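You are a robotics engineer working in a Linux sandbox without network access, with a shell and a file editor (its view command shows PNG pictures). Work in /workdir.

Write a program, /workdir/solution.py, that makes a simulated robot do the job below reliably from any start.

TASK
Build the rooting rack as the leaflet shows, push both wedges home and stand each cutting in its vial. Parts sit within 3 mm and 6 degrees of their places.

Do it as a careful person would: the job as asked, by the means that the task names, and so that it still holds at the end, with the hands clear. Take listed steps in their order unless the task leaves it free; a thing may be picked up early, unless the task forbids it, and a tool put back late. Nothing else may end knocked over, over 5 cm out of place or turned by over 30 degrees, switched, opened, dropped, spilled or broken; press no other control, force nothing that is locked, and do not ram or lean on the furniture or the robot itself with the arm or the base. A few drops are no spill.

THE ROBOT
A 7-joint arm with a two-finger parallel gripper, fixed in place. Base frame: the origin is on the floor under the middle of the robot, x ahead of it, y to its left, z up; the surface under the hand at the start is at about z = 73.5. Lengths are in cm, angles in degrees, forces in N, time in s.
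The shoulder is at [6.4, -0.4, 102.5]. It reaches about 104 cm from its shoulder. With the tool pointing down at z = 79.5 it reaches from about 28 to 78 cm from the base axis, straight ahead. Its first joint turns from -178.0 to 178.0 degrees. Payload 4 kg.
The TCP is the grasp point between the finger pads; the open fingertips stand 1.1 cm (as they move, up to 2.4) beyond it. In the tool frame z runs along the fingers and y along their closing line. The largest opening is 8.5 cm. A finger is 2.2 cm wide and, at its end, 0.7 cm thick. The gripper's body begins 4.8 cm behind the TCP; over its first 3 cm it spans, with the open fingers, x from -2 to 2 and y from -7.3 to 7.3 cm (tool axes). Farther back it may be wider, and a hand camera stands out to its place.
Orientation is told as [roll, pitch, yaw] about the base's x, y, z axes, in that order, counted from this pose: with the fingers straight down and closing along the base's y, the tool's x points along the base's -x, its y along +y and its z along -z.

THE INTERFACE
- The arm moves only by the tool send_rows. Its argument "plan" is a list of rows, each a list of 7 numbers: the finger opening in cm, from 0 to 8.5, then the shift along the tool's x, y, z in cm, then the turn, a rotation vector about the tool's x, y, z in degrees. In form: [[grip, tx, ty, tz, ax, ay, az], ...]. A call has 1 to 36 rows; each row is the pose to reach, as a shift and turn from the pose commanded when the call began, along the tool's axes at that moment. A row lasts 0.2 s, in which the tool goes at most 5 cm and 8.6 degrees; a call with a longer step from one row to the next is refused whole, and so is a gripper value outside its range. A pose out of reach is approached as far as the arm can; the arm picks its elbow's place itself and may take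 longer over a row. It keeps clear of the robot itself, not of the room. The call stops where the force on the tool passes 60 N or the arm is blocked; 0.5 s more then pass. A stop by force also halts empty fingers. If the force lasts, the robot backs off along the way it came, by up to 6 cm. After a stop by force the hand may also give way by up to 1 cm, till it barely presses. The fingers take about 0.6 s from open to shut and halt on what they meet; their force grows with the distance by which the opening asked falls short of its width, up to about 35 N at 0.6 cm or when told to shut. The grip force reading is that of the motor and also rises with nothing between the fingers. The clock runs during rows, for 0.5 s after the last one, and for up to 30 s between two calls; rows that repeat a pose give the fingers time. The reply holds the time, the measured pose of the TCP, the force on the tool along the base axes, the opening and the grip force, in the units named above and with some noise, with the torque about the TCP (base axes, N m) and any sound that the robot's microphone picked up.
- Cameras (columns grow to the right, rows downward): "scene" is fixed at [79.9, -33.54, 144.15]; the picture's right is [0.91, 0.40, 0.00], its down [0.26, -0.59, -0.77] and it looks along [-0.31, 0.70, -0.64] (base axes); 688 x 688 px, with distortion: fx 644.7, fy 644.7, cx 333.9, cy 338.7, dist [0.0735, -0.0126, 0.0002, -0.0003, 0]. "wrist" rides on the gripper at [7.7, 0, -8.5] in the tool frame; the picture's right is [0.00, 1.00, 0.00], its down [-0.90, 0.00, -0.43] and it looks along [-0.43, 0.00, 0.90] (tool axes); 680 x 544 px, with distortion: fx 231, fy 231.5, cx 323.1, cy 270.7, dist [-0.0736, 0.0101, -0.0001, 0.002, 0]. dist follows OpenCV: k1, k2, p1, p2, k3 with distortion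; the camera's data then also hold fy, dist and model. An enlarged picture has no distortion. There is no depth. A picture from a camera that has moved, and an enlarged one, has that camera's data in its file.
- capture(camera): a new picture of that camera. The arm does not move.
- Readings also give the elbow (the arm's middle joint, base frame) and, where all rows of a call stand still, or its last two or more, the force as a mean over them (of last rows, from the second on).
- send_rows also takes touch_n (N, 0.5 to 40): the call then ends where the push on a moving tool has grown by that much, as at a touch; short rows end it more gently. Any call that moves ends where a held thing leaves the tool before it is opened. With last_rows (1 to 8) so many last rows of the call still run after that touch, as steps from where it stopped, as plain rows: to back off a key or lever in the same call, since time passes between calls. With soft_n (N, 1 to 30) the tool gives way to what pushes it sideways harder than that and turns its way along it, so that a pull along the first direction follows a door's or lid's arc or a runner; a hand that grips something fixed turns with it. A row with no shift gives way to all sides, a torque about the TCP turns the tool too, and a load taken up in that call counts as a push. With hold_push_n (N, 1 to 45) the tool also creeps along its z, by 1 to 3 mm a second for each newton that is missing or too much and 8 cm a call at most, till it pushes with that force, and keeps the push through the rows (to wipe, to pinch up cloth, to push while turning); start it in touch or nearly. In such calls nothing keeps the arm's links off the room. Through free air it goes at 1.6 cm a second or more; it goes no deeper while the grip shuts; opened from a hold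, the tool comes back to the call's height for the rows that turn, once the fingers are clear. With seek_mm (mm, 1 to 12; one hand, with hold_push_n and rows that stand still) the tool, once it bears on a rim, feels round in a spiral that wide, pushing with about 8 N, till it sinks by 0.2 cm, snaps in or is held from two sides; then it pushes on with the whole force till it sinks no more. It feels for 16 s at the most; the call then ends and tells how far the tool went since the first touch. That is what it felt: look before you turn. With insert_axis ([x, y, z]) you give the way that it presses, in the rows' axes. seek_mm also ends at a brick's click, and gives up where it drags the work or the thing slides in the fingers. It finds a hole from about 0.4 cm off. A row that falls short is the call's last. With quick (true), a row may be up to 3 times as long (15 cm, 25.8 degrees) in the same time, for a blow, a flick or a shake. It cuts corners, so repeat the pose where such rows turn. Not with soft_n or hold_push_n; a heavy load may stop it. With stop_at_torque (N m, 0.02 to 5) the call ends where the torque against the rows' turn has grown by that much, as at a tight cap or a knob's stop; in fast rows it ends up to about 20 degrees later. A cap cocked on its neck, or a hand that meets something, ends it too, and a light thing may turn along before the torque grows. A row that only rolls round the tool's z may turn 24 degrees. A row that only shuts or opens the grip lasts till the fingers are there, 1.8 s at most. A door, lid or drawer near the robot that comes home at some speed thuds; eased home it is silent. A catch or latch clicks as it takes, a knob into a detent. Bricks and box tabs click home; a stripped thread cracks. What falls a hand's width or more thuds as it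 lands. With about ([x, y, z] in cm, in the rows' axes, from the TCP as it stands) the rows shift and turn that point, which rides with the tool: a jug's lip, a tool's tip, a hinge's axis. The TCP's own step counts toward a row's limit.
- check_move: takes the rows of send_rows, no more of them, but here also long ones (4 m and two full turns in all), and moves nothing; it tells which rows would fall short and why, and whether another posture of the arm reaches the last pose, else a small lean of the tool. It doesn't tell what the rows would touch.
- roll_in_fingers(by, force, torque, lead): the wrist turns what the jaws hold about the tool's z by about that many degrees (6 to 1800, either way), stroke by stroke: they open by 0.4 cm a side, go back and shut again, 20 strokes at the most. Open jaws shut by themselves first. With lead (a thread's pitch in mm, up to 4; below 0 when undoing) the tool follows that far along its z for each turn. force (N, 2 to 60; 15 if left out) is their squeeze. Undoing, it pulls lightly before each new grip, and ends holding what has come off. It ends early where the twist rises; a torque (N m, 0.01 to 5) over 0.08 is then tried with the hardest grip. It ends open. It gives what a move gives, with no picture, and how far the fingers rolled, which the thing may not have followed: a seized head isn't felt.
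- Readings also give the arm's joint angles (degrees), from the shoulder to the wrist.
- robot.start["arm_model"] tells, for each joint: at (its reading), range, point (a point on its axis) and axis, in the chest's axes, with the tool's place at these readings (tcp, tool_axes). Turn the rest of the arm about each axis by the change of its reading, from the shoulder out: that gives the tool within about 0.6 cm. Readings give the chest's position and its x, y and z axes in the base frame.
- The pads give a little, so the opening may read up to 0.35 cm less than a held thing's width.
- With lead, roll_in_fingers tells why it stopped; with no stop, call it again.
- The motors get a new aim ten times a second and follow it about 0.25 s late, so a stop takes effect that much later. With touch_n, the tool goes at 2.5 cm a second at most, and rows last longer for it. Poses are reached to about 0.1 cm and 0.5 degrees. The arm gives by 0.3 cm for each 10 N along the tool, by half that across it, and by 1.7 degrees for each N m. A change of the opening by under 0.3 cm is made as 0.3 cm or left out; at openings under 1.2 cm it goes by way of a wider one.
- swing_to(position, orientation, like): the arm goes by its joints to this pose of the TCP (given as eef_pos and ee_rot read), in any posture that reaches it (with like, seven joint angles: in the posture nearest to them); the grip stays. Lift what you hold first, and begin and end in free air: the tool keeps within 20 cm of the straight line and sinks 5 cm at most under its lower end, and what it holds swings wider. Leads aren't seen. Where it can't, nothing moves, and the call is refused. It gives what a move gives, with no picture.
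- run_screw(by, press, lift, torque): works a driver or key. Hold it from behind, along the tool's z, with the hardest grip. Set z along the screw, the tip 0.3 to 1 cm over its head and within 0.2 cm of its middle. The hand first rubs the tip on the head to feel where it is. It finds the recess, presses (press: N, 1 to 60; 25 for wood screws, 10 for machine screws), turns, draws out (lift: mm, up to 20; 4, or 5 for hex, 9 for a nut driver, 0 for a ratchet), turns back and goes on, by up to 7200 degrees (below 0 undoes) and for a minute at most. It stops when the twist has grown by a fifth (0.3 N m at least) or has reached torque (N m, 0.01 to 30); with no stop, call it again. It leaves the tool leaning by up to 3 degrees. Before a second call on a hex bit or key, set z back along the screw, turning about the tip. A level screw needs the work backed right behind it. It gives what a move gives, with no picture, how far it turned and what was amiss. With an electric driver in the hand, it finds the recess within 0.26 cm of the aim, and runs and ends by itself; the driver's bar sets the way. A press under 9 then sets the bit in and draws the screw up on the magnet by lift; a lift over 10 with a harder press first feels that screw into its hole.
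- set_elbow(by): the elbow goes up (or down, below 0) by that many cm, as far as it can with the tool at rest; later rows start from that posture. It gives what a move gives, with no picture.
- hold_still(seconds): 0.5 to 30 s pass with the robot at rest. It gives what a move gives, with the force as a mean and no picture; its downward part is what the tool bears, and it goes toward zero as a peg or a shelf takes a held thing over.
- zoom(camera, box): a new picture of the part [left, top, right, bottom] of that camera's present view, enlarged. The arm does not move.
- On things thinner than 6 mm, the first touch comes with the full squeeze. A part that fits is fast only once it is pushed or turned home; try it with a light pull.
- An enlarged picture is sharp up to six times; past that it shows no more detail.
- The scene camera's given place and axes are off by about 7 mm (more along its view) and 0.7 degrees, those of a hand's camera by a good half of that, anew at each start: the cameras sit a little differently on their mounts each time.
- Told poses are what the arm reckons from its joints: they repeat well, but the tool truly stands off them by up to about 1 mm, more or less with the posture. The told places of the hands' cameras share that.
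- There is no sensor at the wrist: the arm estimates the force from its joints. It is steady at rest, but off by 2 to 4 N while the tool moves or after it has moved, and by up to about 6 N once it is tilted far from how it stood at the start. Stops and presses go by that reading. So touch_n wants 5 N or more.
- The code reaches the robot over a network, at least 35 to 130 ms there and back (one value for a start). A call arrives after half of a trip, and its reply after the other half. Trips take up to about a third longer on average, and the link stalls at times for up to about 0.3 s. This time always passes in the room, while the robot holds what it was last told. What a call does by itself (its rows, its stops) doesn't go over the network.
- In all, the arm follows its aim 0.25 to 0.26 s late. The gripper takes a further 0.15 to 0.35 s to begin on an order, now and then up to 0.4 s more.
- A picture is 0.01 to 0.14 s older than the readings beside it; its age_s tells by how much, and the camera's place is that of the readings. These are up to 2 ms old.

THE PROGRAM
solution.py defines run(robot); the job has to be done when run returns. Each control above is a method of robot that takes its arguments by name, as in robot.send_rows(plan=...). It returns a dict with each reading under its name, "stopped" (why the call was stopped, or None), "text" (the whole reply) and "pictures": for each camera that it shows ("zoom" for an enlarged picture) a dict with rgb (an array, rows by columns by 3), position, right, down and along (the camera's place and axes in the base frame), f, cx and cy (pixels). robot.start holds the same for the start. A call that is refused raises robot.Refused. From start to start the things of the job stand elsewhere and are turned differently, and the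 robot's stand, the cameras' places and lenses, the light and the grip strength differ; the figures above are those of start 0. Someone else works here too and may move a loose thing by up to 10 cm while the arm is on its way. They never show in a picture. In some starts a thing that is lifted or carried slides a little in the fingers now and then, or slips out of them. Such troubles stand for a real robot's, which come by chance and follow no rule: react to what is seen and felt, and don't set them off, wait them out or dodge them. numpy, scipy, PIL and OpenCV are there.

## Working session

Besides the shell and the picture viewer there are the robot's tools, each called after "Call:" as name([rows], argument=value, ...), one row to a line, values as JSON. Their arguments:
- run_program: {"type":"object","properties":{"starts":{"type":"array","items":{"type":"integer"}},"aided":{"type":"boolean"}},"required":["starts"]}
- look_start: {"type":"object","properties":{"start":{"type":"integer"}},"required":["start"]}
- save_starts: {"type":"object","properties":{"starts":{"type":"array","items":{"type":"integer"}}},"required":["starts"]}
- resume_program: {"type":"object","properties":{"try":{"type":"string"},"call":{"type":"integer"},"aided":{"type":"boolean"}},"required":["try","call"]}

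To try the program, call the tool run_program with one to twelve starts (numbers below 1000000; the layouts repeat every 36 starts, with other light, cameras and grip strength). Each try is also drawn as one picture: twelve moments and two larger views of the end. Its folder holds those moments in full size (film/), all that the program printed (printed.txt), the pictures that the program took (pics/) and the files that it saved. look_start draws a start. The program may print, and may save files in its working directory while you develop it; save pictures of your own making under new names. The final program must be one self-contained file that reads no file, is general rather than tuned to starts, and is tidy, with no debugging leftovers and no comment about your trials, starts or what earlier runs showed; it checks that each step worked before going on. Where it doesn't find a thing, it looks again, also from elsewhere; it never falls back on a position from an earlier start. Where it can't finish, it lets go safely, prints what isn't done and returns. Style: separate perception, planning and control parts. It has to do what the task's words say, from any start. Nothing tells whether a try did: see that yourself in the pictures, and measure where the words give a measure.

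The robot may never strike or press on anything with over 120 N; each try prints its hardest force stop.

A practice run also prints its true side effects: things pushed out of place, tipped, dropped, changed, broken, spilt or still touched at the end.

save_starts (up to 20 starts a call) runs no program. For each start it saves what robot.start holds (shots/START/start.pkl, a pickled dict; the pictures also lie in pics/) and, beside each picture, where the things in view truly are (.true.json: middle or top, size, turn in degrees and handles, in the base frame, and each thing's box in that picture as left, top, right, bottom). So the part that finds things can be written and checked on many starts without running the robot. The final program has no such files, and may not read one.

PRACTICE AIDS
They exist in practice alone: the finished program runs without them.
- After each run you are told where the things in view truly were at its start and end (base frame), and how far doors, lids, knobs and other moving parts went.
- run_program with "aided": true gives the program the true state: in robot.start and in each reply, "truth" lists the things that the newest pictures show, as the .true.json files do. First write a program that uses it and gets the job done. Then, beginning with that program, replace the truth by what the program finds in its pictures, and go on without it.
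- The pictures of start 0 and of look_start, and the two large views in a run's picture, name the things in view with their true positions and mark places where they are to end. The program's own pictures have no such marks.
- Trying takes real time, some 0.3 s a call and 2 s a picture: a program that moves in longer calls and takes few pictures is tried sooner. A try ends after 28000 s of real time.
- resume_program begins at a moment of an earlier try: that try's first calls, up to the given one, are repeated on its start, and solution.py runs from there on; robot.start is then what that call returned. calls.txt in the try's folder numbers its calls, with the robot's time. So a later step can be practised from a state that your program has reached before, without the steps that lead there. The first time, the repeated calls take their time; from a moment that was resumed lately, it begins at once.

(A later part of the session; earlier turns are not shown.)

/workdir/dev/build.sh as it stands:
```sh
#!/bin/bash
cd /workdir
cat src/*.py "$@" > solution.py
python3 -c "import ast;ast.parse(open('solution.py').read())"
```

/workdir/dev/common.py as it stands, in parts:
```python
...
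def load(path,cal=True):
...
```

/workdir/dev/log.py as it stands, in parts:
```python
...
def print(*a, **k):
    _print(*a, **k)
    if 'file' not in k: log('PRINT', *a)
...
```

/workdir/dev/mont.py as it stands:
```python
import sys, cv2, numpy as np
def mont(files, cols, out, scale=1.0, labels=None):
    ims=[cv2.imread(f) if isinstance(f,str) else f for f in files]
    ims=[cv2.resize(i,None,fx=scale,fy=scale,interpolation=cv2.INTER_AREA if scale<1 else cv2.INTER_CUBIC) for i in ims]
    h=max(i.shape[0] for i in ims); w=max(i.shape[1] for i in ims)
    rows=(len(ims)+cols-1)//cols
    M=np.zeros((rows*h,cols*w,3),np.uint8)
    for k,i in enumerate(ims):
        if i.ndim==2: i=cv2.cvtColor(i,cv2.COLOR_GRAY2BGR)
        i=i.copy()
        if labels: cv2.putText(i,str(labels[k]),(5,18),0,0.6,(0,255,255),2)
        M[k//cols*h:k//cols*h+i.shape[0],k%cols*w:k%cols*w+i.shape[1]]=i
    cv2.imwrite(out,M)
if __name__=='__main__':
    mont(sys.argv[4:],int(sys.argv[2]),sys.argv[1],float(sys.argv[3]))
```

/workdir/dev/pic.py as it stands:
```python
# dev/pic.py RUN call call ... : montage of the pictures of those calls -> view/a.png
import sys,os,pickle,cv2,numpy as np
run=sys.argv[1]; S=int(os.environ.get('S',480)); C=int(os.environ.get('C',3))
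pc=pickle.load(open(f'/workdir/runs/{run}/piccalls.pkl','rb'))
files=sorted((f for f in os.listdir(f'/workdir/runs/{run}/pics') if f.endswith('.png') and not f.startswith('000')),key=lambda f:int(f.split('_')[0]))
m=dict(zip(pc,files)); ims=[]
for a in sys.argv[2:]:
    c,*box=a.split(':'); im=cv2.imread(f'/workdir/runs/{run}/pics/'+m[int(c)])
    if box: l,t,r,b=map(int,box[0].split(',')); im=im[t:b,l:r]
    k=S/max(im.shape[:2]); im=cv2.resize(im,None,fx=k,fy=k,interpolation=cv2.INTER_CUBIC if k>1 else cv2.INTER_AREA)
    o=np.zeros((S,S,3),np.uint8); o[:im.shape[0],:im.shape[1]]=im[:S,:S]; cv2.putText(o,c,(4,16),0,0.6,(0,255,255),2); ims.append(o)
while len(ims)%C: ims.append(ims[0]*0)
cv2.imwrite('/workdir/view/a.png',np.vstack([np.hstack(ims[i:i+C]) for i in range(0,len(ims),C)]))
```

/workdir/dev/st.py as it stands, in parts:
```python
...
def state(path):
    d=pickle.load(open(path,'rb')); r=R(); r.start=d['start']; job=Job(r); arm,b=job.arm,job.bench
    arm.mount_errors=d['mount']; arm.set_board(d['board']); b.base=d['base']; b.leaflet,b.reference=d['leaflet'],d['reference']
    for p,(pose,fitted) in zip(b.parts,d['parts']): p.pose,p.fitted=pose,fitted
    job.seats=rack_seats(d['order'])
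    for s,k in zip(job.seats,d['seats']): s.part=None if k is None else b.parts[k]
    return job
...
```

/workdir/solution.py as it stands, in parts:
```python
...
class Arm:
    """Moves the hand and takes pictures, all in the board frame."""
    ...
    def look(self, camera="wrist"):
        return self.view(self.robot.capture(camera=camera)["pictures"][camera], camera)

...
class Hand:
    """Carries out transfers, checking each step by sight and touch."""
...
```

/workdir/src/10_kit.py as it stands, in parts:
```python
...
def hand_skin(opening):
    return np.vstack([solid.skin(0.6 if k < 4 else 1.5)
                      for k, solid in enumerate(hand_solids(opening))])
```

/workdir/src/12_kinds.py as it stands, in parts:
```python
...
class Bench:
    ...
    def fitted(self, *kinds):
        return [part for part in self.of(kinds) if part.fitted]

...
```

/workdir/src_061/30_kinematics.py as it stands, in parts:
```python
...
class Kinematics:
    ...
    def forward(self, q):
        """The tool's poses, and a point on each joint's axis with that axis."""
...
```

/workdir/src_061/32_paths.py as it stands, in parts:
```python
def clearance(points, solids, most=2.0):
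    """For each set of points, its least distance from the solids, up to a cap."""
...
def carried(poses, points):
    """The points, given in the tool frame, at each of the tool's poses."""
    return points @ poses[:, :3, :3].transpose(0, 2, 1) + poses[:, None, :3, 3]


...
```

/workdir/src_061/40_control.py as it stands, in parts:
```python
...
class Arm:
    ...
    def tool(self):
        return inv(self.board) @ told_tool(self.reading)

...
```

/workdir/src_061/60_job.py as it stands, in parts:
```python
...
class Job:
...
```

View /workdir/view/a.png

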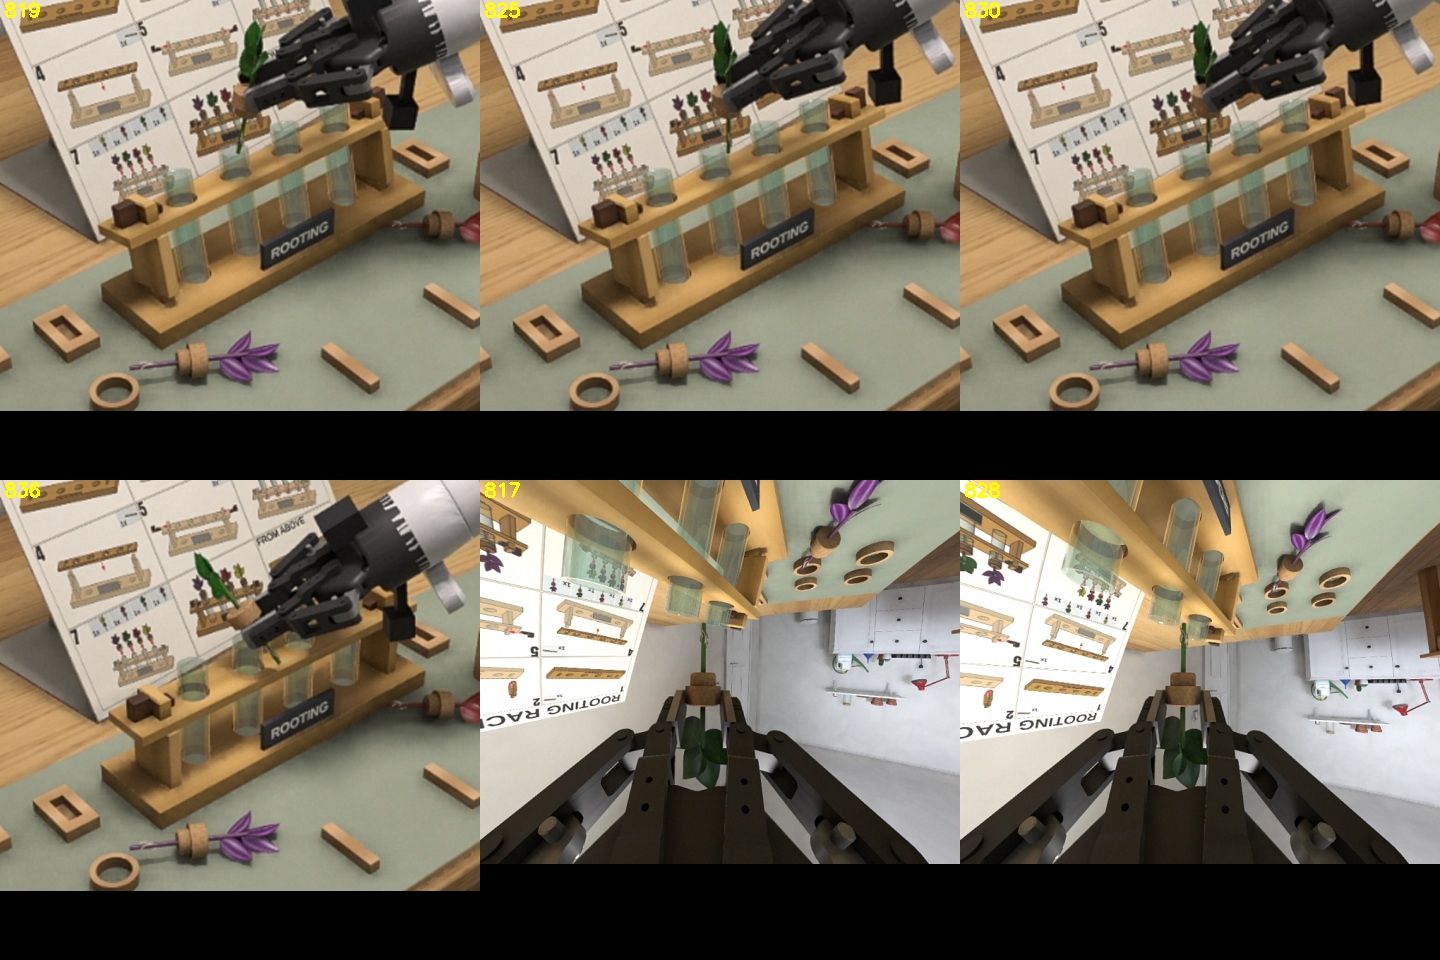

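```bash
cd /workdir; sed -n 796,822p runs/062_start1886/calls.txt | cut -c1-260; S=700 C=2 python3 dev/pic.py 062_start1886 797 804 807 819; cat src/32_paths.py
```

```text
796 1325.7 s zoom
797 1325.8 s capture
798 1326.0 s zoom
799 1327.1 s send_rows
800 1329.2 s send_rows
801 1330.9 s send_rows
802 1339.4 s swing_to
803 1340.4 s send_rows
804 1340.5 s capture
805 1340.7 s zoom
806 1345.5 s send_rows
807 1345.6 s capture
808 1345.7 s zoom
809 1347.5 s send_rows
810 1349.0 s send_rows
811 1350.4 s send_rows
812 1351.4 s send_rows
813 1352.9 s send_rows
814 1354.3 s send_rows
815 1357.4 s swing_to
816 1363.8 s swing_to
817 1363.9 s capture
818 1364.0 s zoom
819 1364.2 s capture
820 1364.3 s zoom
821 1366.0 s send_rows
822 1367.3 s send_rows
def clearance(points, solids, most=2.0):
    """For each set of points, its least distance from the solids, up to a cap."""
    least = np.full(len(points), most)
    owner, points = np.repeat(np.arange(len(points)), points.shape[1]), points.reshape(-1, 3)
    low, high = points.min(0), points.max(0)
    for solid in solids:
        centre, reach = solid.pose[:3, 3], np.abs(solid.pose[:3, :3]) @ solid.half + most
        if (centre + reach > low).all() and (centre - reach < high).all():
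            near = np.flatnonzero(points[:, 2] < centre[2] + reach[2])
            for axis in (0, 1):
                near = near[np.abs(points[near, axis] - centre[axis]) < reach[axis]]
            np.minimum.at(least, owner[near], solid.distance(points[near]))
    return least


def carried(poses, points):
    """The points, given in the tool frame, at each of the tool's poses."""
    return points @ poses[:, :3, :3].transpose(0, 2, 1) + poses[:, None, :3, 3]


def arm_clearance(kinematics, q, solids):
    """How far forearm and wrist stay from the solids."""
    poses, joints, _ = kinematics.forward(q)
    wrist = joints[:, 5, None]
    ends = np.stack([joints[:, 3], poses[:, :3, 3] - 22 * poses[:, :3, 2]], 1)
    spine = np.hstack([wrist + share * (ends - wrist) for share in (0, 0.3, 0.6, 1)])
    return clearance(spine, solids, 8.0) - 5.5


def straying(kinematics, q):
    """How far the hand is from where a thing that slips out of it stays on the board."""
    return box(BOARD_X, BOARD_Y, (-30, 25)).distance(kinematics.forward(q)[0][:, :3, 3]).clip(0)


def between(*postures):
    """Closely spaced postures along straight lines in joint space."""
    legs = [np.linspace(a, b, int(np.abs((b - a) * (2, 2, 1, 2, 1, 1, 1)).max() / 6) + 2)[1:]
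            for a, b in zip(postures, postures[1:])]
    return np.vstack(legs)


def waypoints(kinematics, ends):
    """Postures that a route may pass: its ends, the same raised, and some strewn in between."""
    random, poses, found = np.random.default_rng(0), kinematics.forward(ends)[0], [ends]
    inward = unit((kinematics.shoulder - poses[:, :3, 3]) * (1, 1, 0))
    for rise in (2, 4, 7, 11, 16, 22):
        raised = shift(rise * Z) @ poses
        above, reached = kinematics.follow(raised, found[-1])
        raised[~reached, :3, 3] += 0.4 * rise * inward[~reached]
        found.append(kinematics.follow(raised, above)[0])
    strewn = (ends[0] + random.random((60, 1)) * (ends[1] - ends[0]) + (0, -20, 0, 5, 0, 0, 0)
              + random.normal(size=(60, 7)) * (10, 12, 0, 12, 15, 15, 15))
    return np.vstack([*found, strewn[kinematics.allowed(strewn)]])


def plan_route(kinematics, start, goal, points, solids, is_loaded):
    """Postures to pass from start to goal that keep the points (tool frame) clear; or None."""
    ends = kinematics.forward(np.array([start, goal]))[0]
    tight = clearance(carried(ends, points), solids, 3.0) - 0.2
    if tight[1] < -0.2:
        return None

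    def clear(postures):
        tools = kinematics.forward(postures)[0]
        away = norm(tools[:, None, :3, 3] - ends[:, :3, 3], axis=2)
        needed = np.minimum(2.8, (tight + 0.15 * np.maximum(0, away - 3)).min(1))
        return ((clearance(carried(tools, points), solids, 3.0) >= needed)
                & (arm_clearance(kinematics, postures, solids) > 0))

    nodes = waypoints(kinematics, np.array([start, goal]))
    nodes = np.vstack([nodes[:2], nodes[2:][clear(nodes[2:])]])
    lengths = 15 + norm((nodes - nodes[:, None]) * (2, 2, 1, 1.5, 0.7, 0.7, 0.4), axis=2)
    if is_loaded:
        for share in (0, 0.25, 0.5, 0.75, 1):
            passed = (share * nodes + (1 - share) * nodes[:, None]).reshape(-1, 7)
            lengths += 5 * straying(kinematics, passed).reshape(lengths.shape)
    passable = lru_cache(None)(lambda a, b: clear(between(nodes[a], nodes[b])).all())
    while True:
        toward_goal, path = dijkstra(lengths, indices=1, return_predecessors=True)[1], [0]
        if toward_goal[0] < 0:
            return None
        while path[-1] != 1:
            path.append(toward_goal[path[-1]])
        blocked = next((leg for leg in zip(path, path[1:]) if not passable(*leg)), None)
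        if blocked is None:
            return nodes[path[1:]]
        lengths[blocked] = lengths[blocked[::-1]] = np.inf


def leaning(position, side, lean):
    """A tool pose with the camera towards a bearing and the fingers leaning away from it."""
    return frame(position, -Z - np.tan(np.radians(lean)) * heading(side), heading(side))


def lookout(kinematics, tool, points, solids):
    """The posture that comes nearest to a tool pose, raised where something tall stands."""
    goals = np.array([shift(rise * Z) @ tool for rise in range(0, 20, 2)])
    q = np.clip(kinematics.solve(goals)[0], kinematics.low, kinematics.high)
    q = kinematics.follow(goals, q)[0]
    return q[np.argmax(clearance(carried(kinematics.forward(q)[0], points), solids, 3.0))]
```

View /workdir/view/a.png

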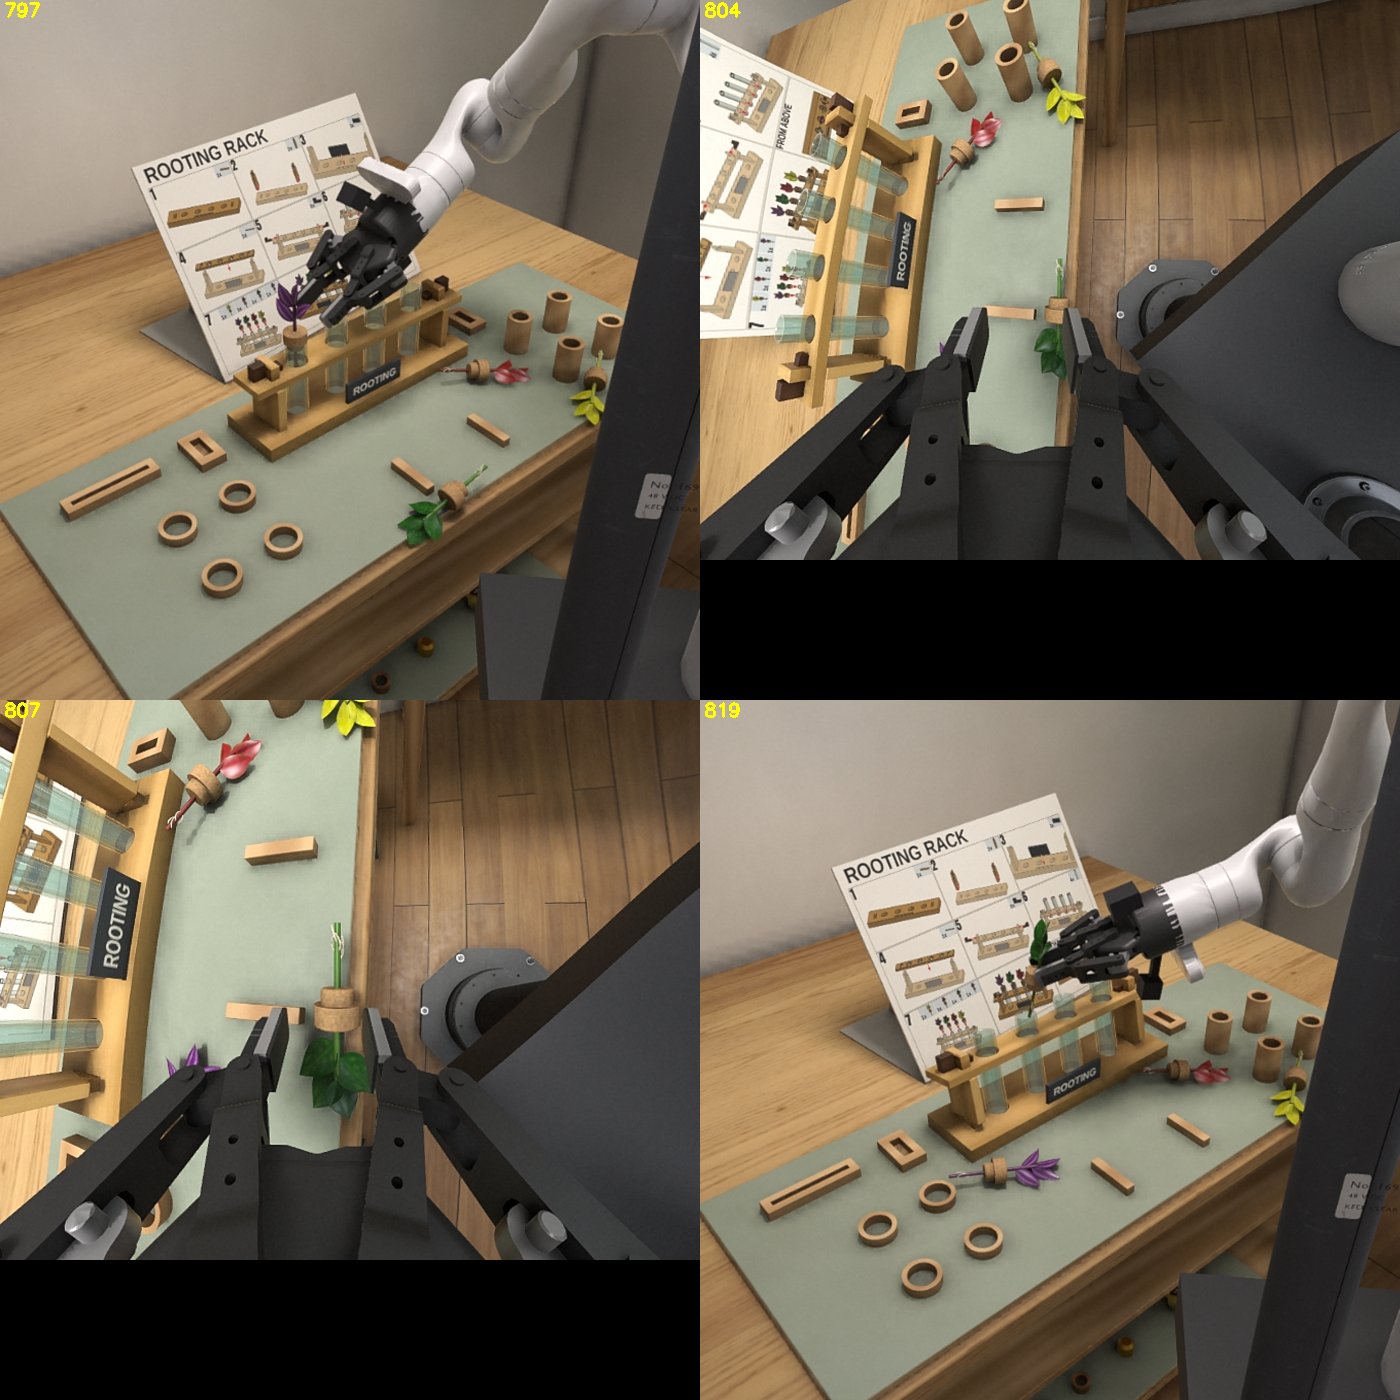

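```bash
cd /workdir; cat dev/mkres.py; cat src/30_kinematics.py; cat > dev/x1.py <<'E'

_sw, _tr = Arm.swing, Arm.travel
def swing(self, posture, splits=3):
    q0 = self.joints; self.look('scene')
    print('SWING', q0, '->', posture)
    _sw(self, posture, splits)
    print('  got', self.joints, 'elbow', self.reading['elbow'], self.reading['text'][:400]); self.look('scene')
    pickle.dump(dict(q0=q0, q1=posture, q2=self.joints), open(f"swing{_S['n']}.pkl", 'wb'))
    _S['sw'] = _S.get('sw', 0) + 1
    if _S['sw'] >= 1: raise RuntimeError('enough')
Arm.swing = swing
Hand.withdraw = lambda self: None
E
python3 dev/mkres.py 062_start1886 799 dev/x1.py; tail -5 solution.py
```

```text
import sys,base64,zlib,subprocess
run,call=sys.argv[1:3]
d=base64.b64encode(zlib.compress(open(f'/workdir/runs/{run}/state{call}.pkl','rb').read())).decode()
open('/tmp/res.py','w').write(f'''
def main(robot):
    import base64, zlib
    open('from.pkl', 'wb').write(zlib.decompress(base64.b64decode({d!r})))
    resume(robot, 'from.pkl')
''')
subprocess.run(['/workdir/dev/build.sh','dev/log.py','/tmp/res.py',*sys.argv[3:]])
# ==================================================================================================
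# Planning: the arm's postures and paths
# ==================================================================================================

class Kinematics:
    """The arm's joints in the board frame. Every method works on many postures at once."""

    MARGIN = np.array([10, 8, 10, 6, 12, 6, 12])

    def __init__(self, model, chest):
        self.at, limits = np.array(model["at"]), np.array(model["range"])
        self.low, self.high = limits[:, 0] + self.MARGIN, limits[:, 1] - self.MARGIN
        self.low[3] = 14  # short of a straight elbow, where the arm loses its way
        self.points, self.axes = apply(chest, model["point"]), unit(model["axis"]) @ chest[:3, :3].T
        tool_axes = Rotation.from_matrix(np.transpose(model["tool_axes"])).as_matrix()
        self.tool = chest @ rigid(tool_axes, model["tcp"])
        self.shoulder, self.ahead = self.points[1], bearing(chest[:3, 0])

    def forward(self, q):
        """The tool's poses, and a point on each joint's axis with that axis."""
        poses, points, axes = np.tile(np.eye(4), (len(q), 1, 1)), [], []
        for point, axis, angle in zip(self.points, self.axes, np.radians(q - self.at).T):
            points.append(poses[:, :3, :3] @ point + poses[:, :3, 3])
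            axes.append(poses[:, :3, :3] @ axis)
            joint = np.tile(np.eye(4), (len(q), 1, 1))
            joint[:, :3, :3] = Rotation.from_rotvec(angle[:, None] * axis).as_matrix()
            joint[:, :3, 3] = point - joint[:, :3, :3] @ point
            poses = poses @ joint
        return poses @ self.tool, np.stack(points, 1), np.stack(axes, 1)

    @staticmethod
    def joint_step(rates, error):
        damped = rates.transpose(0, 2, 1) @ rates + np.eye(6)
        return np.degrees(rates @ np.linalg.solve(damped, error[..., None]))[..., 0]

    def follow(self, goals, q, steps=12, limited=True, tolerance=0.1):
        """The postures near q, with the same elbow swivel, that come nearest to the goals."""
        q, lever = np.array(q, float), 20.0
        for _ in range(steps):
            poses, points, axes = self.forward(q)
            spin = Rotation.from_matrix(goals[:, :3, :3] @ poses[:, :3, :3].transpose(0, 2, 1))
            error = np.hstack([goals[:, :3, 3] - poses[:, :3, 3], lever * spin.as_rotvec()])
            rates = np.dstack([np.cross(axes, poses[:, None, :3, 3] - points), lever * axes])
            rates[:, 2] = 0
            step = self.joint_step(rates, error)
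            stuck = ((q <= self.low) & (step < 0)) | ((q >= self.high) & (step > 0))
            if limited and stuck.any():
                step = self.joint_step(rates * ~stuck[..., None], error)
            q += step * np.minimum(1, 35 / (np.abs(step).max(1, keepdims=True) + 1e-9))
            q = np.clip(q, self.low, self.high) if limited else wrapped(q)
        return q, norm(error, axis=1) < tolerance

    def solve(self, goals):
        """Elbow-up postures for the goals, with the elbow swivelled least, and which are valid."""
        wrists = goals[:, :3, 3] - 31 * goals[:, :3, 2] - self.shoulder
        seeds = np.tile([0.0, 30, 0, 85, 0, 60, 0], (len(goals), 1))
        seeds[:, 0] = wrapped(bearing(wrists.T) - self.ahead)
        seeds[:, 6] = wrapped(bearing(goals[:, :3, 0].T) - bearing(wrists.T))
        plain, reached = self.follow(goals, seeds, 22, limited=False)
        best, costs = plain.copy(), np.full(len(goals), np.inf)
        for swivel, flip in itertools.product((0, -40, 40), (False, True)):
            todo = np.flatnonzero(reached & (costs > 0.5))
            if not len(todo):
                break
            q = plain[todo] + (0, 0, swivel, 0, 0, 0, 0)
            if flip:
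                q = wrapped(q * (1, 1, 1, 1, 1, -1, 1) + (0, 0, 0, 0, 180, 0, 180))
            q, valid = self.follow(goals[todo], q, 12 if swivel else 3, limited=False)
            cost = np.where(valid & self.allowed(q), self.strain(q), np.inf)
            better = cost < costs[todo]
            best[todo[better]], costs[todo[better]] = q[better], cost[better]
        return best, np.isfinite(costs)

    def allowed(self, q):
        in_front = (np.abs(q[:, 0]) < 118) & (q[:, 1] > -35)  # the robot's own body is behind
        return ((q >= self.low) & (q <= self.high)).all(1) & in_front

    def strain(self, q):
        """Grows as joints near their limits, the wrist straightens, or the elbow swivels."""
        room = np.c_[np.minimum(q - self.low, self.high - q), np.abs(q[:, 5]) + 5]
        return (np.maximum(0, 1 - room / 25) ** 2).sum(1) + np.abs(q[:, 2]) / 100


    pickle.dump(dict(q0=q0, q1=posture, q2=self.joints), open(f"swing{_S['n']}.pkl", 'wb'))
    _S['sw'] = _S.get('sw', 0) + 1
    if _S['sw'] >= 1: raise RuntimeError('enough')
Arm.swing = swing
Hand.withdraw = lambda self: None
```

Call:
resume_program(try="062_start1886", call=799)

```text
start 1886: the program ran to its end; ended at 1334 s after 5 calls; force stops 0; side effects: none; picture: runs/063_start1886/film.png
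truly, at the start (base frame, cm): side cheek middle [30.9, 53.5, 79.6], turned -45.0 degrees; locking wedge middle [14.9, 58.0, 75.4], turned -17.0 degrees; side cheek middle [62.7, 21.7, 79.6], turned -45.0 degrees; locking wedge middle [40.2, 25.7, 75.4], turned 103.0 degrees; top rail middle [33.3, 24.1, 76.1], turned -45.0 degrees; rooting vial middle [29.6, 62.7, 79.9], turned 34.0 degrees; tradescantia cutting middle [72.7, 9.2, 75.8], turned 120.0 degrees; rooting vial middle [34.9, 58.7, 79.9], turned -12.0 degrees; pothos cutting middle [24.5, 25.0, 75.8], turned -132.0 degrees; rooting vial middle [6.9, 47.9, 79.9], turned 126.0 degrees; coleus cutting middle [49.3, 19.3, 75.8], turned 16.0 degrees; rooting vial middle [16.8, 46.0, 79.9], turned 18.0 degrees; philodendron cutting middle [47.4, 5.6, 75.8], turned -104.0 degrees; slate sign middle [23.8, 62.0, 76.8], turned -45.0 degrees; work board middle [40.6, 31.4, 76.6], turned -45.0 degrees; rooting rack base middle [45.7, 36.5, 75.4], turned -45.0 degrees
truly, at the end (base frame, cm): side cheek middle [35.5, 46.0, 80.2], turned -44.0 degrees; locking wedge middle [35.4, 46.2, 84.4], turned -44.0 degrees; side cheek middle [55.4, 26.9, 80.2], turned -44.0 degrees; locking wedge middle [55.6, 26.7, 84.4], turned 136.0 degrees; top rail middle [45.5, 36.4, 82.9], turned -44.0 degrees; rooting vial middle [47.8, 34.2, 80.7], turned 36.0 degrees; tradescantia cutting middle [38.6, 43.2, 87.8], turned -125.0 degrees; rooting vial middle [38.6, 43.1, 80.7], turned 4.0 degrees; pothos cutting middle [24.5, 25.0, 75.8], turned -132.0 degrees; rooting vial middle [52.3, 29.7, 80.7], turned 26.0 degrees; coleus cutting middle [49.3, 19.3, 75.8], turned 16.0 degrees; rooting vial middle [43.1, 38.7, 80.7],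 turned -41.0 degrees; philodendron cutting middle [47.4, 5.6, 75.8], turned -104.0 degrees; slate sign middle [43.0, 33.9, 77.2], turned -44.0 degrees; rooting rack base middle [45.4, 36.5, 75.4], turned -44.0 degrees; work board middle [40.6, 31.4, 76.6], turned -45.0 degrees
SWING [ 19.8  47.4  -2.9  70.1 -50.6  93.8 125.1] -> [ 50.62  21.51  -1.48  96.41 -57.46  51.5   80.35]
  got [ 49.7  21.6  -2.6  96.5 -57.3  51.3  80.4] elbow [16.41, 11.4, 141.59] t: 1334.1
eef_pos: [23.16, 55.22, 106.64]
ee_rot: [-17.0, 46.8, -88.7]
force: [0.0, 0.5, -1.8]
torque: [0.16, 0.04, -0.08]
grip_width: 4.4
grasp_force: 0.2
joint angles: [49.7, 21.6, -2.6, 96.5, -57.3, 51.3, 80.4]
elbow: [16.41, 11.4, 141.59]
chest position: [-0.0, -0.01, 102.49]
chest axes: [[1.0, 0.0, 0.0], [0.0, 1.0, 0.0], [0.0, 0.0, 1.0]]
ll
    self.step(seat)
    ~~~~~~~~~^^^^^^
  File "solution.py", line 2381, in _step
    return _st(self, seat)
  File "solution.py", line 2266, in step
    self.begin(seat)
    ~~~~~~~~~~^^^^^^
  File "solution.py", line 2255, in begin
    self.hand.press_home(seat, part)
    ~~~~~~~~~~~~~~~~~~~~^^^^^^^^^^^^
  File "solution.py", line 2195, in press_home
    self.go_over(*plan, -4 * plan[0][:3, 2])
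    ~~~~~~~~~~~~^^^^^^^^^^^^^^^^^^^^^^^^^^^^
  File "solution.py", line 2021, in go_over
    self.arm.travel(posture, self.points(), self.bench.obstacles(*self.load))
    ~~~~~~~~~~~~~~~^^^^^^^^^^^^^^^^^^^^^^^^^^^^^^^^^^^^^^^^^^^^^^^^^^^^^^^^^^
  File "solution.py", line 1729, in travel
    self.swing(stage)
    ~~~~~~~~~~^^^^^^^
  File "solution.py", line 2433, in swing
    if _S['sw'] >= 1: raise RuntimeError('enough')
                      ^^^^^^^^^^^^^^^^^^^^^^^^^^^^
RuntimeError: enough

calls 804 real 1120 t 1334.1
```

```bash
cd /workdir; cat >> dev/x1.py <<'E'
Job.refill = lambda self, seat: None
E
python3 dev/mkres.py 062_start1886 799 dev/x1.py
```

```text
(no output)
```

Call:
resume_program(try="062_start1886", call=799)

```text
start 1886: the program ran to its end; ended at 1340 s after 5 calls; force stops 0; side effects: none; picture: runs/064_start1886/film.png
truly, at the start (base frame, cm): side cheek middle [30.9, 53.5, 79.6], turned -45.0 degrees; locking wedge middle [14.9, 58.0, 75.4], turned -17.0 degrees; side cheek middle [62.7, 21.7, 79.6], turned -45.0 degrees; locking wedge middle [40.2, 25.7, 75.4], turned 103.0 degrees; top rail middle [33.3, 24.1, 76.1], turned -45.0 degrees; rooting vial middle [29.6, 62.7, 79.9], turned 34.0 degrees; tradescantia cutting middle [72.7, 9.2, 75.8], turned 120.0 degrees; rooting vial middle [34.9, 58.7, 79.9], turned -12.0 degrees; pothos cutting middle [24.5, 25.0, 75.8], turned -132.0 degrees; rooting vial middle [6.9, 47.9, 79.9], turned 126.0 degrees; coleus cutting middle [49.3, 19.3, 75.8], turned 16.0 degrees; rooting vial middle [16.8, 46.0, 79.9], turned 18.0 degrees; philodendron cutting middle [47.4, 5.6, 75.8], turned -104.0 degrees; slate sign middle [23.8, 62.0, 76.8], turned -45.0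 degrees; work board middle [40.6, 31.4, 76.6], turned -45.0 degrees; rooting rack base middle [45.7, 36.5, 75.4], turned -45.0 degrees
truly, at the end (base frame, cm): side cheek middle [36.0, 46.6, 80.6], turned -44.0 degrees; locking wedge middle [36.3, 47.2, 84.7], turned -45.0 degrees; side cheek middle [55.8, 27.4, 80.6], turned -44.0 degrees; locking wedge middle [56.6, 27.6, 84.7], turned 140.0 degrees; top rail middle [46.2, 37.3, 83.2], turned -44.0 degrees; rooting vial middle [48.2, 34.7, 80.8], turned 33.0 degrees; tradescantia cutting middle [39.9, 44.7, 87.8], turned 12.0 degrees; rooting vial middle [39.1, 43.8, 80.8], turned 0.0 degrees; pothos cutting middle [24.5, 25.0, 75.8], turned -132.0 degrees; rooting vial middle [52.8, 30.3, 80.8], turned 30.0 degrees; coleus cutting middle [49.3, 19.3, 75.8], turned 16.0 degrees; rooting vial middle [43.7, 39.3, 80.8], turned -37.0 degrees; philodendron cutting middle [47.4, 5.6, 75.8], turned -104.0 degrees; slate sign middle [43.0, 33.9, 77.2], turned -44.0 degrees; work board middle [40.6, 31.4, 76.6], turned -45.0 degrees; rooting rack base middle [45.4, 36.5, 75.4], turned -44.0 degrees
SWING [ 19.7  47.4  -3.   70.  -50.5  93.8 125. ] -> [  88.72   18.04    0.    126.02 -138.87  -56.89   16.52]
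  got [  85.6   18.1   -3.7  125.9 -138.1  -57.6   15.6] elbow [7.51, 13.0, 142.49] t: 1339.6
eef_pos: [23.58, 25.19, 91.9]
ee_rot: [-16.8, 31.8, 129.9]
force: [2.0, -0.1, 1.0]
torque: [-0.1, 0.45, -0.18]
grip_width: 4.08
grasp_force: 0.2
joint angles: [85.6, 18.1, -3.7, 125.9, -138.1, -57.6, 15.6]
elbow: [7.51, 13.0, 142.49]
chest position: [-0.0, -0.01, 102.49]
chest axes: [[1.0, 0.0, 0.0], [0.0, 1.0, 0.0], [0.0, 0.0, 1.0]]
move) if isinstance(move, Nudge) else self.hand.pick(move)
                                                                 ~~~~~~~~~~~~~~^^^^^^
  File "solution.py", line 2054, in pick
    self.reach(part, move.grasp, move.width, move.pick)
    ~~~~~~~~~~^^^^^^^^^^^^^^^^^^^^^^^^^^^^^^^^^^^^^^^^^
  File "solution.py", line 2036, in reach
    self.go_over(part.pose @ grasp, posture, 3.5 * Z)
    ~~~~~~~~~~~~^^^^^^^^^^^^^^^^^^^^^^^^^^^^^^^^^^^^^
  File "solution.py", line 2021, in go_over
    self.arm.travel(posture, self.points(), self.bench.obstacles(*self.load))
    ~~~~~~~~~~~~~~~^^^^^^^^^^^^^^^^^^^^^^^^^^^^^^^^^^^^^^^^^^^^^^^^^^^^^^^^^^
  File "solution.py", line 1729, in travel
    self.swing(stage)
    ~~~~~~~~~~^^^^^^^
  File "solution.py", line 2433, in swing
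    if _S['sw'] >= 1: raise RuntimeError('enough')
                      ^^^^^^^^^^^^^^^^^^^^^^^^^^^^
RuntimeError: enough

calls 804 real 18 t 1339.6
```

```bash
cd /workdir; dev/build.sh; cat dev/st.py; cat > dev/t_x.py <<'E'
from common import *
from st import *
job=state('runs/062_start1886/state799.pkl'); arm,b=job.arm,job.bench
d=pickle.load(open(glob.glob('runs/064_start1886/swing*.pkl')[0],'rb'))
k=arm.kinematics
for q1 in (d['q1'],d['q2']):
    path=np.linspace(d['q0'],q1,21); T,J,_=k.forward(path)
    P=carried(T,hand_skin(4.1)); tall=[s for p in b.fitted() for s in p.solids]
    c=clearance(P,tall,20); 
    wrist = J[:, 5, None]; ends = np.stack([J[:, 3], T[:, :3, 3] - 22 * T[:, :3, 2]], 1)
    spine = np.hstack([wrist + share * (ends - wrist) for share in (0, 0.3, 0.6, 1)])
    for i in range(21): print(i,T[i,:3,3],T[i,:3,2],T[i,:3,0],'hand',round(c[i],1),'zmin',P[i,:,2].min().round(1),'arm',clearance(spine[[i]],tall,40).round(1))
E
dev/py dev/t_x.py
```

```text
from common import *
def state(path):
    d=pickle.load(open(path,'rb')); r=R(); r.start=d['start']; job=Job(r); arm,b=job.arm,job.bench
    arm.mount_errors=d['mount']; arm.set_board(d['board']); b.base=d['base']; b.leaflet,b.reference=d['leaflet'],d['reference']
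    for p,(pose,fitted) in zip(b.parts,d['parts']): p.pose,p.fitted=pose,fitted
    job.seats=rack_seats(d['order'])
    for s,k in zip(job.seats,d['seats']): s.part=None if k is None else b.parts[k]
    return job
def tilt(T): return round(angle_between(T[:3,2],-Z))
0 [-5.38 -0.35 26.69] [-0.86 -0.01 -0.5 ] [-0.5  -0.01  0.86] hand 5 zmin 24.6 arm [26]
1 [-8.88  2.69 26.77] [-0.86  0.08 -0.5 ] [-0.5   0.08  0.86] hand 5 zmin 24.6 arm [26]
2 [-12.12   5.43  26.96] [-0.85  0.17 -0.5 ] [-0.48  0.17  0.86] hand 6 zmin 24.7 arm [24]
3 [-15.05   7.84  27.18] [-0.83  0.25 -0.5 ] [-0.44  0.26  0.86] hand 7 zmin 24.8 arm [22]
4 [-17.63   9.87  27.35] [-0.8   0.33 -0.5 ] [-0.38  0.36  0.85] hand 7 zmin 24.9 arm [20]
5 [-19.83  11.49  27.42] [-0.76  0.41 -0.5 ] [-0.3   0.46  0.84] hand 8 zmin 24.8 arm [19]
6 [-21.61  12.68  27.31] [-0.72  0.48 -0.5 ] [-0.21  0.54  0.81] hand 9 zmin 24.5 arm [19]
7 [-22.98  13.39  26.99] [-0.66  0.54 -0.52] [-0.1   0.62  0.78] hand 9 zmin 24.0 arm [18]
8 [-23.94  13.61  26.45] [-0.6   0.59 -0.54] [0.02 0.68 0.73] hand 10 zmin 23.3 arm [18]
9 [-24.48  13.3   25.67] [-0.53  0.64 -0.56] [0.14 0.72 0.68] hand 11 zmin 22.4 arm [18]
10 [-24.61  12.45  24.68] [-0.45  0.66 -0.59] [0.27 0.74 0.62] hand 9 zmin 21.3 arm [18]
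11 [-24.35  11.02  23.5 ] [-0.37  0.68 -0.63] [0.39 0.73 0.56] hand 7 zmin 20.0 arm [18]
12 [-23.72   9.03  22.21] [-0.28  0.68 -0.68] [0.51 0.7  0.5 ] hand 6 zmin 18.7 arm [19]
13 [-22.72   6.47  20.87] [-0.18  0.67 -0.72] [0.62 0.65 0.45] hand 5 zmin 17.3 arm [20]
14 [-21.38   3.36  19.56] [-0.09  0.64 -0.76] [0.71 0.57 0.4 ] hand 5 zmin 16.0 arm [21]
15 [-19.71  -0.26  18.38] [ 0.02  0.6  -0.8 ] [0.79 0.48 0.38] hand 4 zmin 14.9 arm [22]
16 [-17.76  -4.34  17.43] [ 0.12  0.55 -0.83] [0.85 0.37 0.37] hand 4 zmin 14.0 arm [23]
17 [-15.53  -8.81  16.79] [ 0.22  0.49 -0.85] [0.89 0.26 0.38] hand 5 zmin 13.5 arm [25]
18 [-13.08 -13.59  16.55] [ 0.33  0.41 -0.85] [0.9  0.14 0.42] hand 7 zmin 13.3 arm [27]
19 [-10.45 -18.59  16.79] [ 0.43  0.33 -0.84] [0.88 0.03 0.46] hand 12 zmin 13.6 arm [30]
20 [ -7.69 -23.69  17.57] [ 0.53  0.24 -0.81] [ 0.85 -0.08  0.53] hand 16 zmin 14.5 arm [32]
0 [-5.38 -0.35 26.69] [-0.86 -0.01 -0.5 ] [-0.5  -0.01  0.86] hand 5 zmin 24.6 arm [26]
1 [-8.84  2.7  26.82] [-0.86  0.08 -0.5 ] [-0.5   0.08  0.86] hand 5 zmin 24.7 arm [26]
2 [-12.05   5.45  27.05] [-0.85  0.17 -0.5 ] [-0.48  0.17  0.86] hand 6 zmin 24.8 arm [24]
3 [-14.95   7.87  27.31] [-0.83  0.25 -0.5 ] [-0.43  0.27  0.86] hand 7 zmin 25.0 arm [22]
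4 [-17.5    9.91  27.52] [-0.8   0.34 -0.49] [-0.37  0.36  0.85] hand 7 zmin 25.0 arm [20]
5 [-19.67  11.54  27.61] [-0.77  0.41 -0.49] [-0.29  0.46  0.84] hand 8 zmin 25.0 arm [19]
6 [-21.45  12.73  27.52] [-0.72  0.48 -0.5 ] [-0.2   0.55  0.81] hand 9 zmin 24.7 arm [19]
7 [-22.82  13.44  27.21] [-0.67  0.54 -0.51] [-0.09  0.62  0.78] hand 9 zmin 24.2 arm [18]
8 [-23.78  13.66  26.65] [-0.6   0.59 -0.53] [0.03 0.68 0.73] hand 10 zmin 23.5 arm [18]
9 [-24.33  13.34  25.85] [-0.53  0.64 -0.56] [0.15 0.72 0.68] hand 11 zmin 22.5 arm [18]
10 [-24.5   12.47  24.82] [-0.46  0.66 -0.59] [0.28 0.74 0.61] hand 9 zmin 21.4 arm [18]
11 [-24.27  11.03  23.61] [-0.37  0.68 -0.63] [0.4  0.73 0.55] hand 7 zmin 20.1 arm [18]
12 [-23.67   9.02  22.27] [-0.28  0.68 -0.67] [0.52 0.7  0.49] hand 6 zmin 18.7 arm [19]
13 [-22.71   6.44  20.88] [-0.19  0.67 -0.72] [0.63 0.65 0.43] hand 5 zmin 17.3 arm [19]
14 [-21.4    3.31  19.53] [-0.09  0.64 -0.76] [0.72 0.57 0.39] hand 5 zmin 16.0 arm [20]
15 [-19.77  -0.32  18.32] [ 0.01  0.6  -0.8 ] [0.8  0.48 0.37] hand 4 zmin 14.8 arm [22]
16 [-17.83  -4.41  17.35] [ 0.11  0.55 -0.83] [0.86 0.37 0.36] hand 4 zmin 13.9 arm [23]
17 [-15.61  -8.88  16.7 ] [ 0.22  0.48 -0.85] [0.89 0.26 0.37] hand 5 zmin 13.4 arm [25]
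18 [-13.15 -13.65  16.47] [ 0.32  0.41 -0.85] [0.9  0.14 0.41] hand 7 zmin 13.2 arm [27]
19 [-10.49 -18.62  16.74] [ 0.43  0.33 -0.84] [0.89 0.03 0.46] hand 12 zmin 13.6 arm [30]
20 [ -7.7  -23.67  17.56] [ 0.53  0.24 -0.81] [ 0.85 -0.08  0.53] hand 16 zmin 14.5 arm [32]
```

```bash
cd /workdir; ls runs/064_start1886/film; cat runs/064_start1886/calls.txt | tail -6; grep -h REFUSED runs/05[4-7]*/log.txt runs/062*/log.txt | cut -d' ' -f2- | cut -c1-170 | sed 's/[0-9]\+/N/g' | sort | uniq -c; grep -h " swing " runs/057*/log.txt | wc -l
```

```text
00_1326s.png
01_1326s.png
02_1331s.png
03_1331s.png
04_1331s.png
05_1331s.png
06_1340s.png
07_1340s.png
08_1340s.png
09_1340s.png
10_1340s.png
11_1340s.png
799 1327.1 s send_rows
800 1329.2 s send_rows
801 1331.0 s send_rows
802 1331.1 s capture
803 1339.6 s swing_to
804 1339.7 s capture
     55 REFUSED swing_to it found no way there; nothing moved
653
```

View /workdir/runs/064_start1886/film.png

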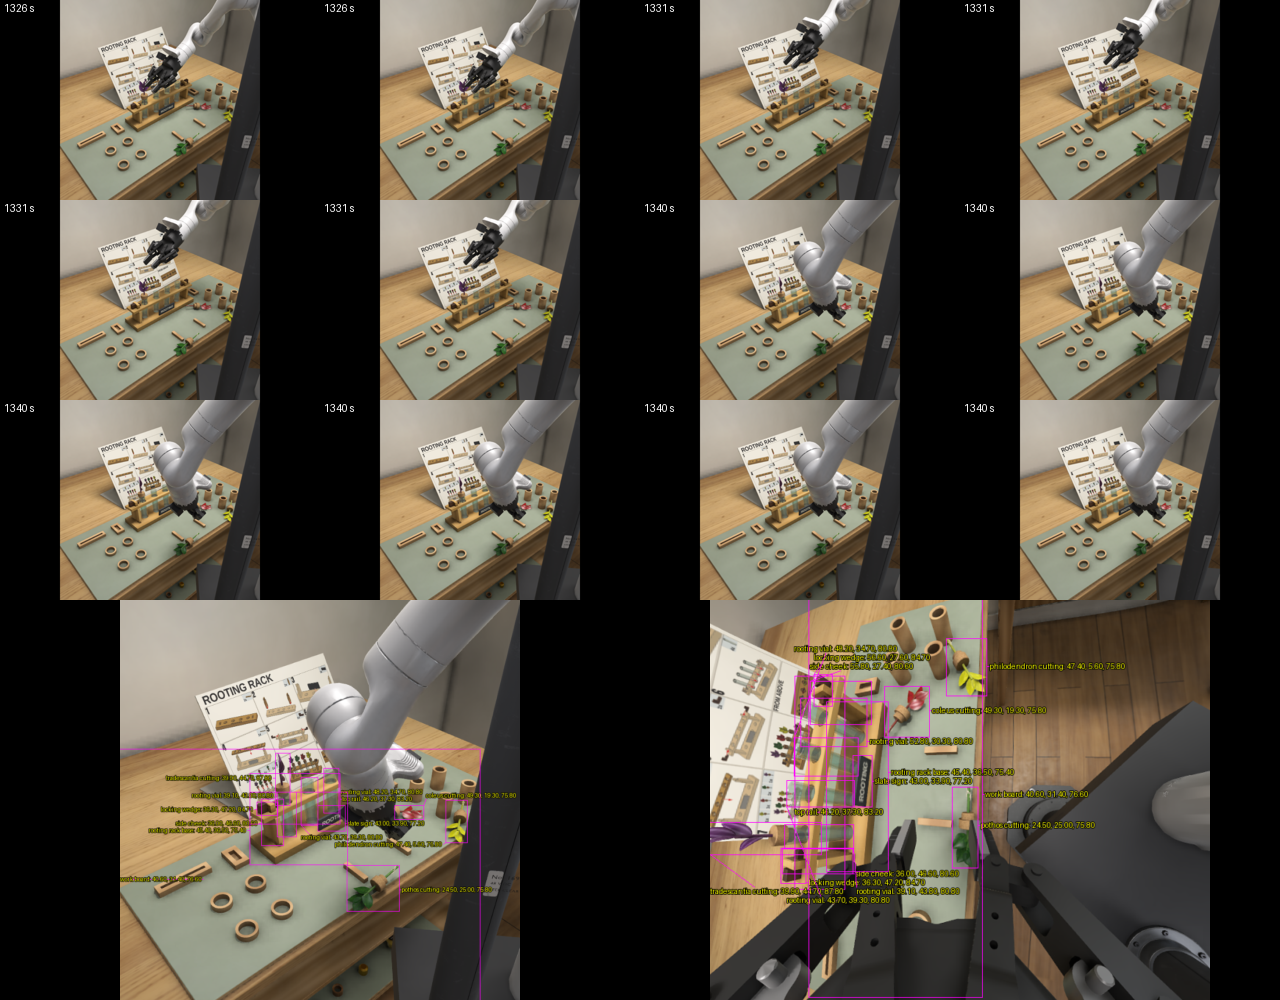

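```bash
cd /workdir; cat > dev/x1.py <<'E'

_sw, _tr = Arm.swing, Arm.travel
def swing(self, posture, splits=3):
    q0 = self.joints; t = self.reading['t']
    for k in range(1, 9):
        _sw(self, q0 + (posture - q0) * k / 8, splits); print(self.joints, self.tool[:3, 3], round(self.reading['t'] - t, 1)); self.look('scene'); t = self.reading['t']
    raise RuntimeError('enough')
Arm.swing = swing
Hand.withdraw = lambda self: None
Job.refill = lambda self, seat: None
traceback.format_exc = lambda: ''
E
python3 dev/mkres.py 062_start1886 799 dev/x1.py
```

```text
(no output)
```

Call:
resume_program(try="062_start1886", call=799)

```text
start 1886: the program ran to its end; ended at 1346 s after 18 calls; force stops 0; side effects: none; picture: runs/065_start1886/film.png
truly, at the start (base frame, cm): side cheek middle [30.9, 53.5, 79.6], turned -45.0 degrees; locking wedge middle [14.9, 58.0, 75.4], turned -17.0 degrees; side cheek middle [62.7, 21.7, 79.6], turned -45.0 degrees; locking wedge middle [40.2, 25.7, 75.4], turned 103.0 degrees; top rail middle [33.3, 24.1, 76.1], turned -45.0 degrees; rooting vial middle [29.6, 62.7, 79.9], turned 34.0 degrees; tradescantia cutting middle [72.7, 9.2, 75.8], turned 120.0 degrees; rooting vial middle [34.9, 58.7, 79.9], turned -12.0 degrees; pothos cutting middle [24.5, 25.0, 75.8], turned -132.0 degrees; rooting vial middle [6.9, 47.9, 79.9], turned 126.0 degrees; coleus cutting middle [49.3, 19.3, 75.8], turned 16.0 degrees; rooting vial middle [16.8, 46.0, 79.9], turned 18.0 degrees; philodendron cutting middle [47.4, 5.6, 75.8], turned -104.0 degrees; slate sign middle [23.8, 62.0, 76.8], turned -45.0 degrees; work board middle [40.6, 31.4, 76.6], turned -45.0 degrees; rooting rack base middle [45.7, 36.5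, 75.4], turned -45.0 degrees
truly, at the end (base frame, cm): side cheek middle [35.5, 46.0, 80.2], turned -44.0 degrees; locking wedge middle [35.4, 46.2, 84.4], turned -44.0 degrees; side cheek middle [55.4, 26.9, 80.2], turned -44.0 degrees; locking wedge middle [55.6, 26.7, 84.4], turned 136.0 degrees; top rail middle [45.5, 36.4, 82.9], turned -44.0 degrees; rooting vial middle [47.8, 34.2, 80.7], turned 36.0 degrees; tradescantia cutting middle [38.6, 43.2, 87.8], turned -125.0 degrees; rooting vial middle [38.6, 43.1, 80.7], turned 4.0 degrees; pothos cutting middle [24.5, 25.0, 75.8], turned -132.0 degrees; rooting vial middle [52.3, 29.7, 80.7], turned 26.0 degrees; coleus cutting middle [49.3, 19.3, 75.8], turned 16.0 degrees; rooting vial middle [43.1, 38.7, 80.7], turned -41.0 degrees; philodendron cutting middle [47.4, 5.6, 75.8], turned -104.0 degrees; slate sign middle [43.0, 33.9, 77.2], turned -44.0 degrees; work board middle [40.6, 31.4, 76.6], turned -45.0 degrees; rooting rack base middle [45.4, 36.5, 75.4], turned -44.0 degrees
[ 27.6  43.9  -3.9  76.9 -60.8  74.6 111.2] [-13.6    6.62  26.95] 1.9
[ 35.6  40.2  -4.4  83.8 -71.2  55.2  97.4] [-19.77  11.49  27.35] 1.9
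[ 45.   36.6  -2.6  91.  -83.5  37.2  84.8] [-23.53  13.52  26.62] 1.9
[ 53.   32.9  -3.1  97.9 -94.4  17.9  71. ] [-24.61  12.44  24.57] 2.0
[  62.4   29.    -1.4  105.1 -107.9   -0.2   59.6] [-23.2    7.82  21.52] 1.9
[  72.3   25.3    0.3  112.4 -115.9  -18.6   42.6] [-19.66  -0.3   18.31] 1.9
[  78.9   21.8   -2.2  119.1 -126.7  -38.7   29.1] [-14.32 -11.2   16.61] 2.0
[  85.    18.1   -4.6  126.1 -137.6  -57.8   15.1] [ -7.6  -23.69  17.55] 1.9

calls 817 real 21 t 1346.2
```

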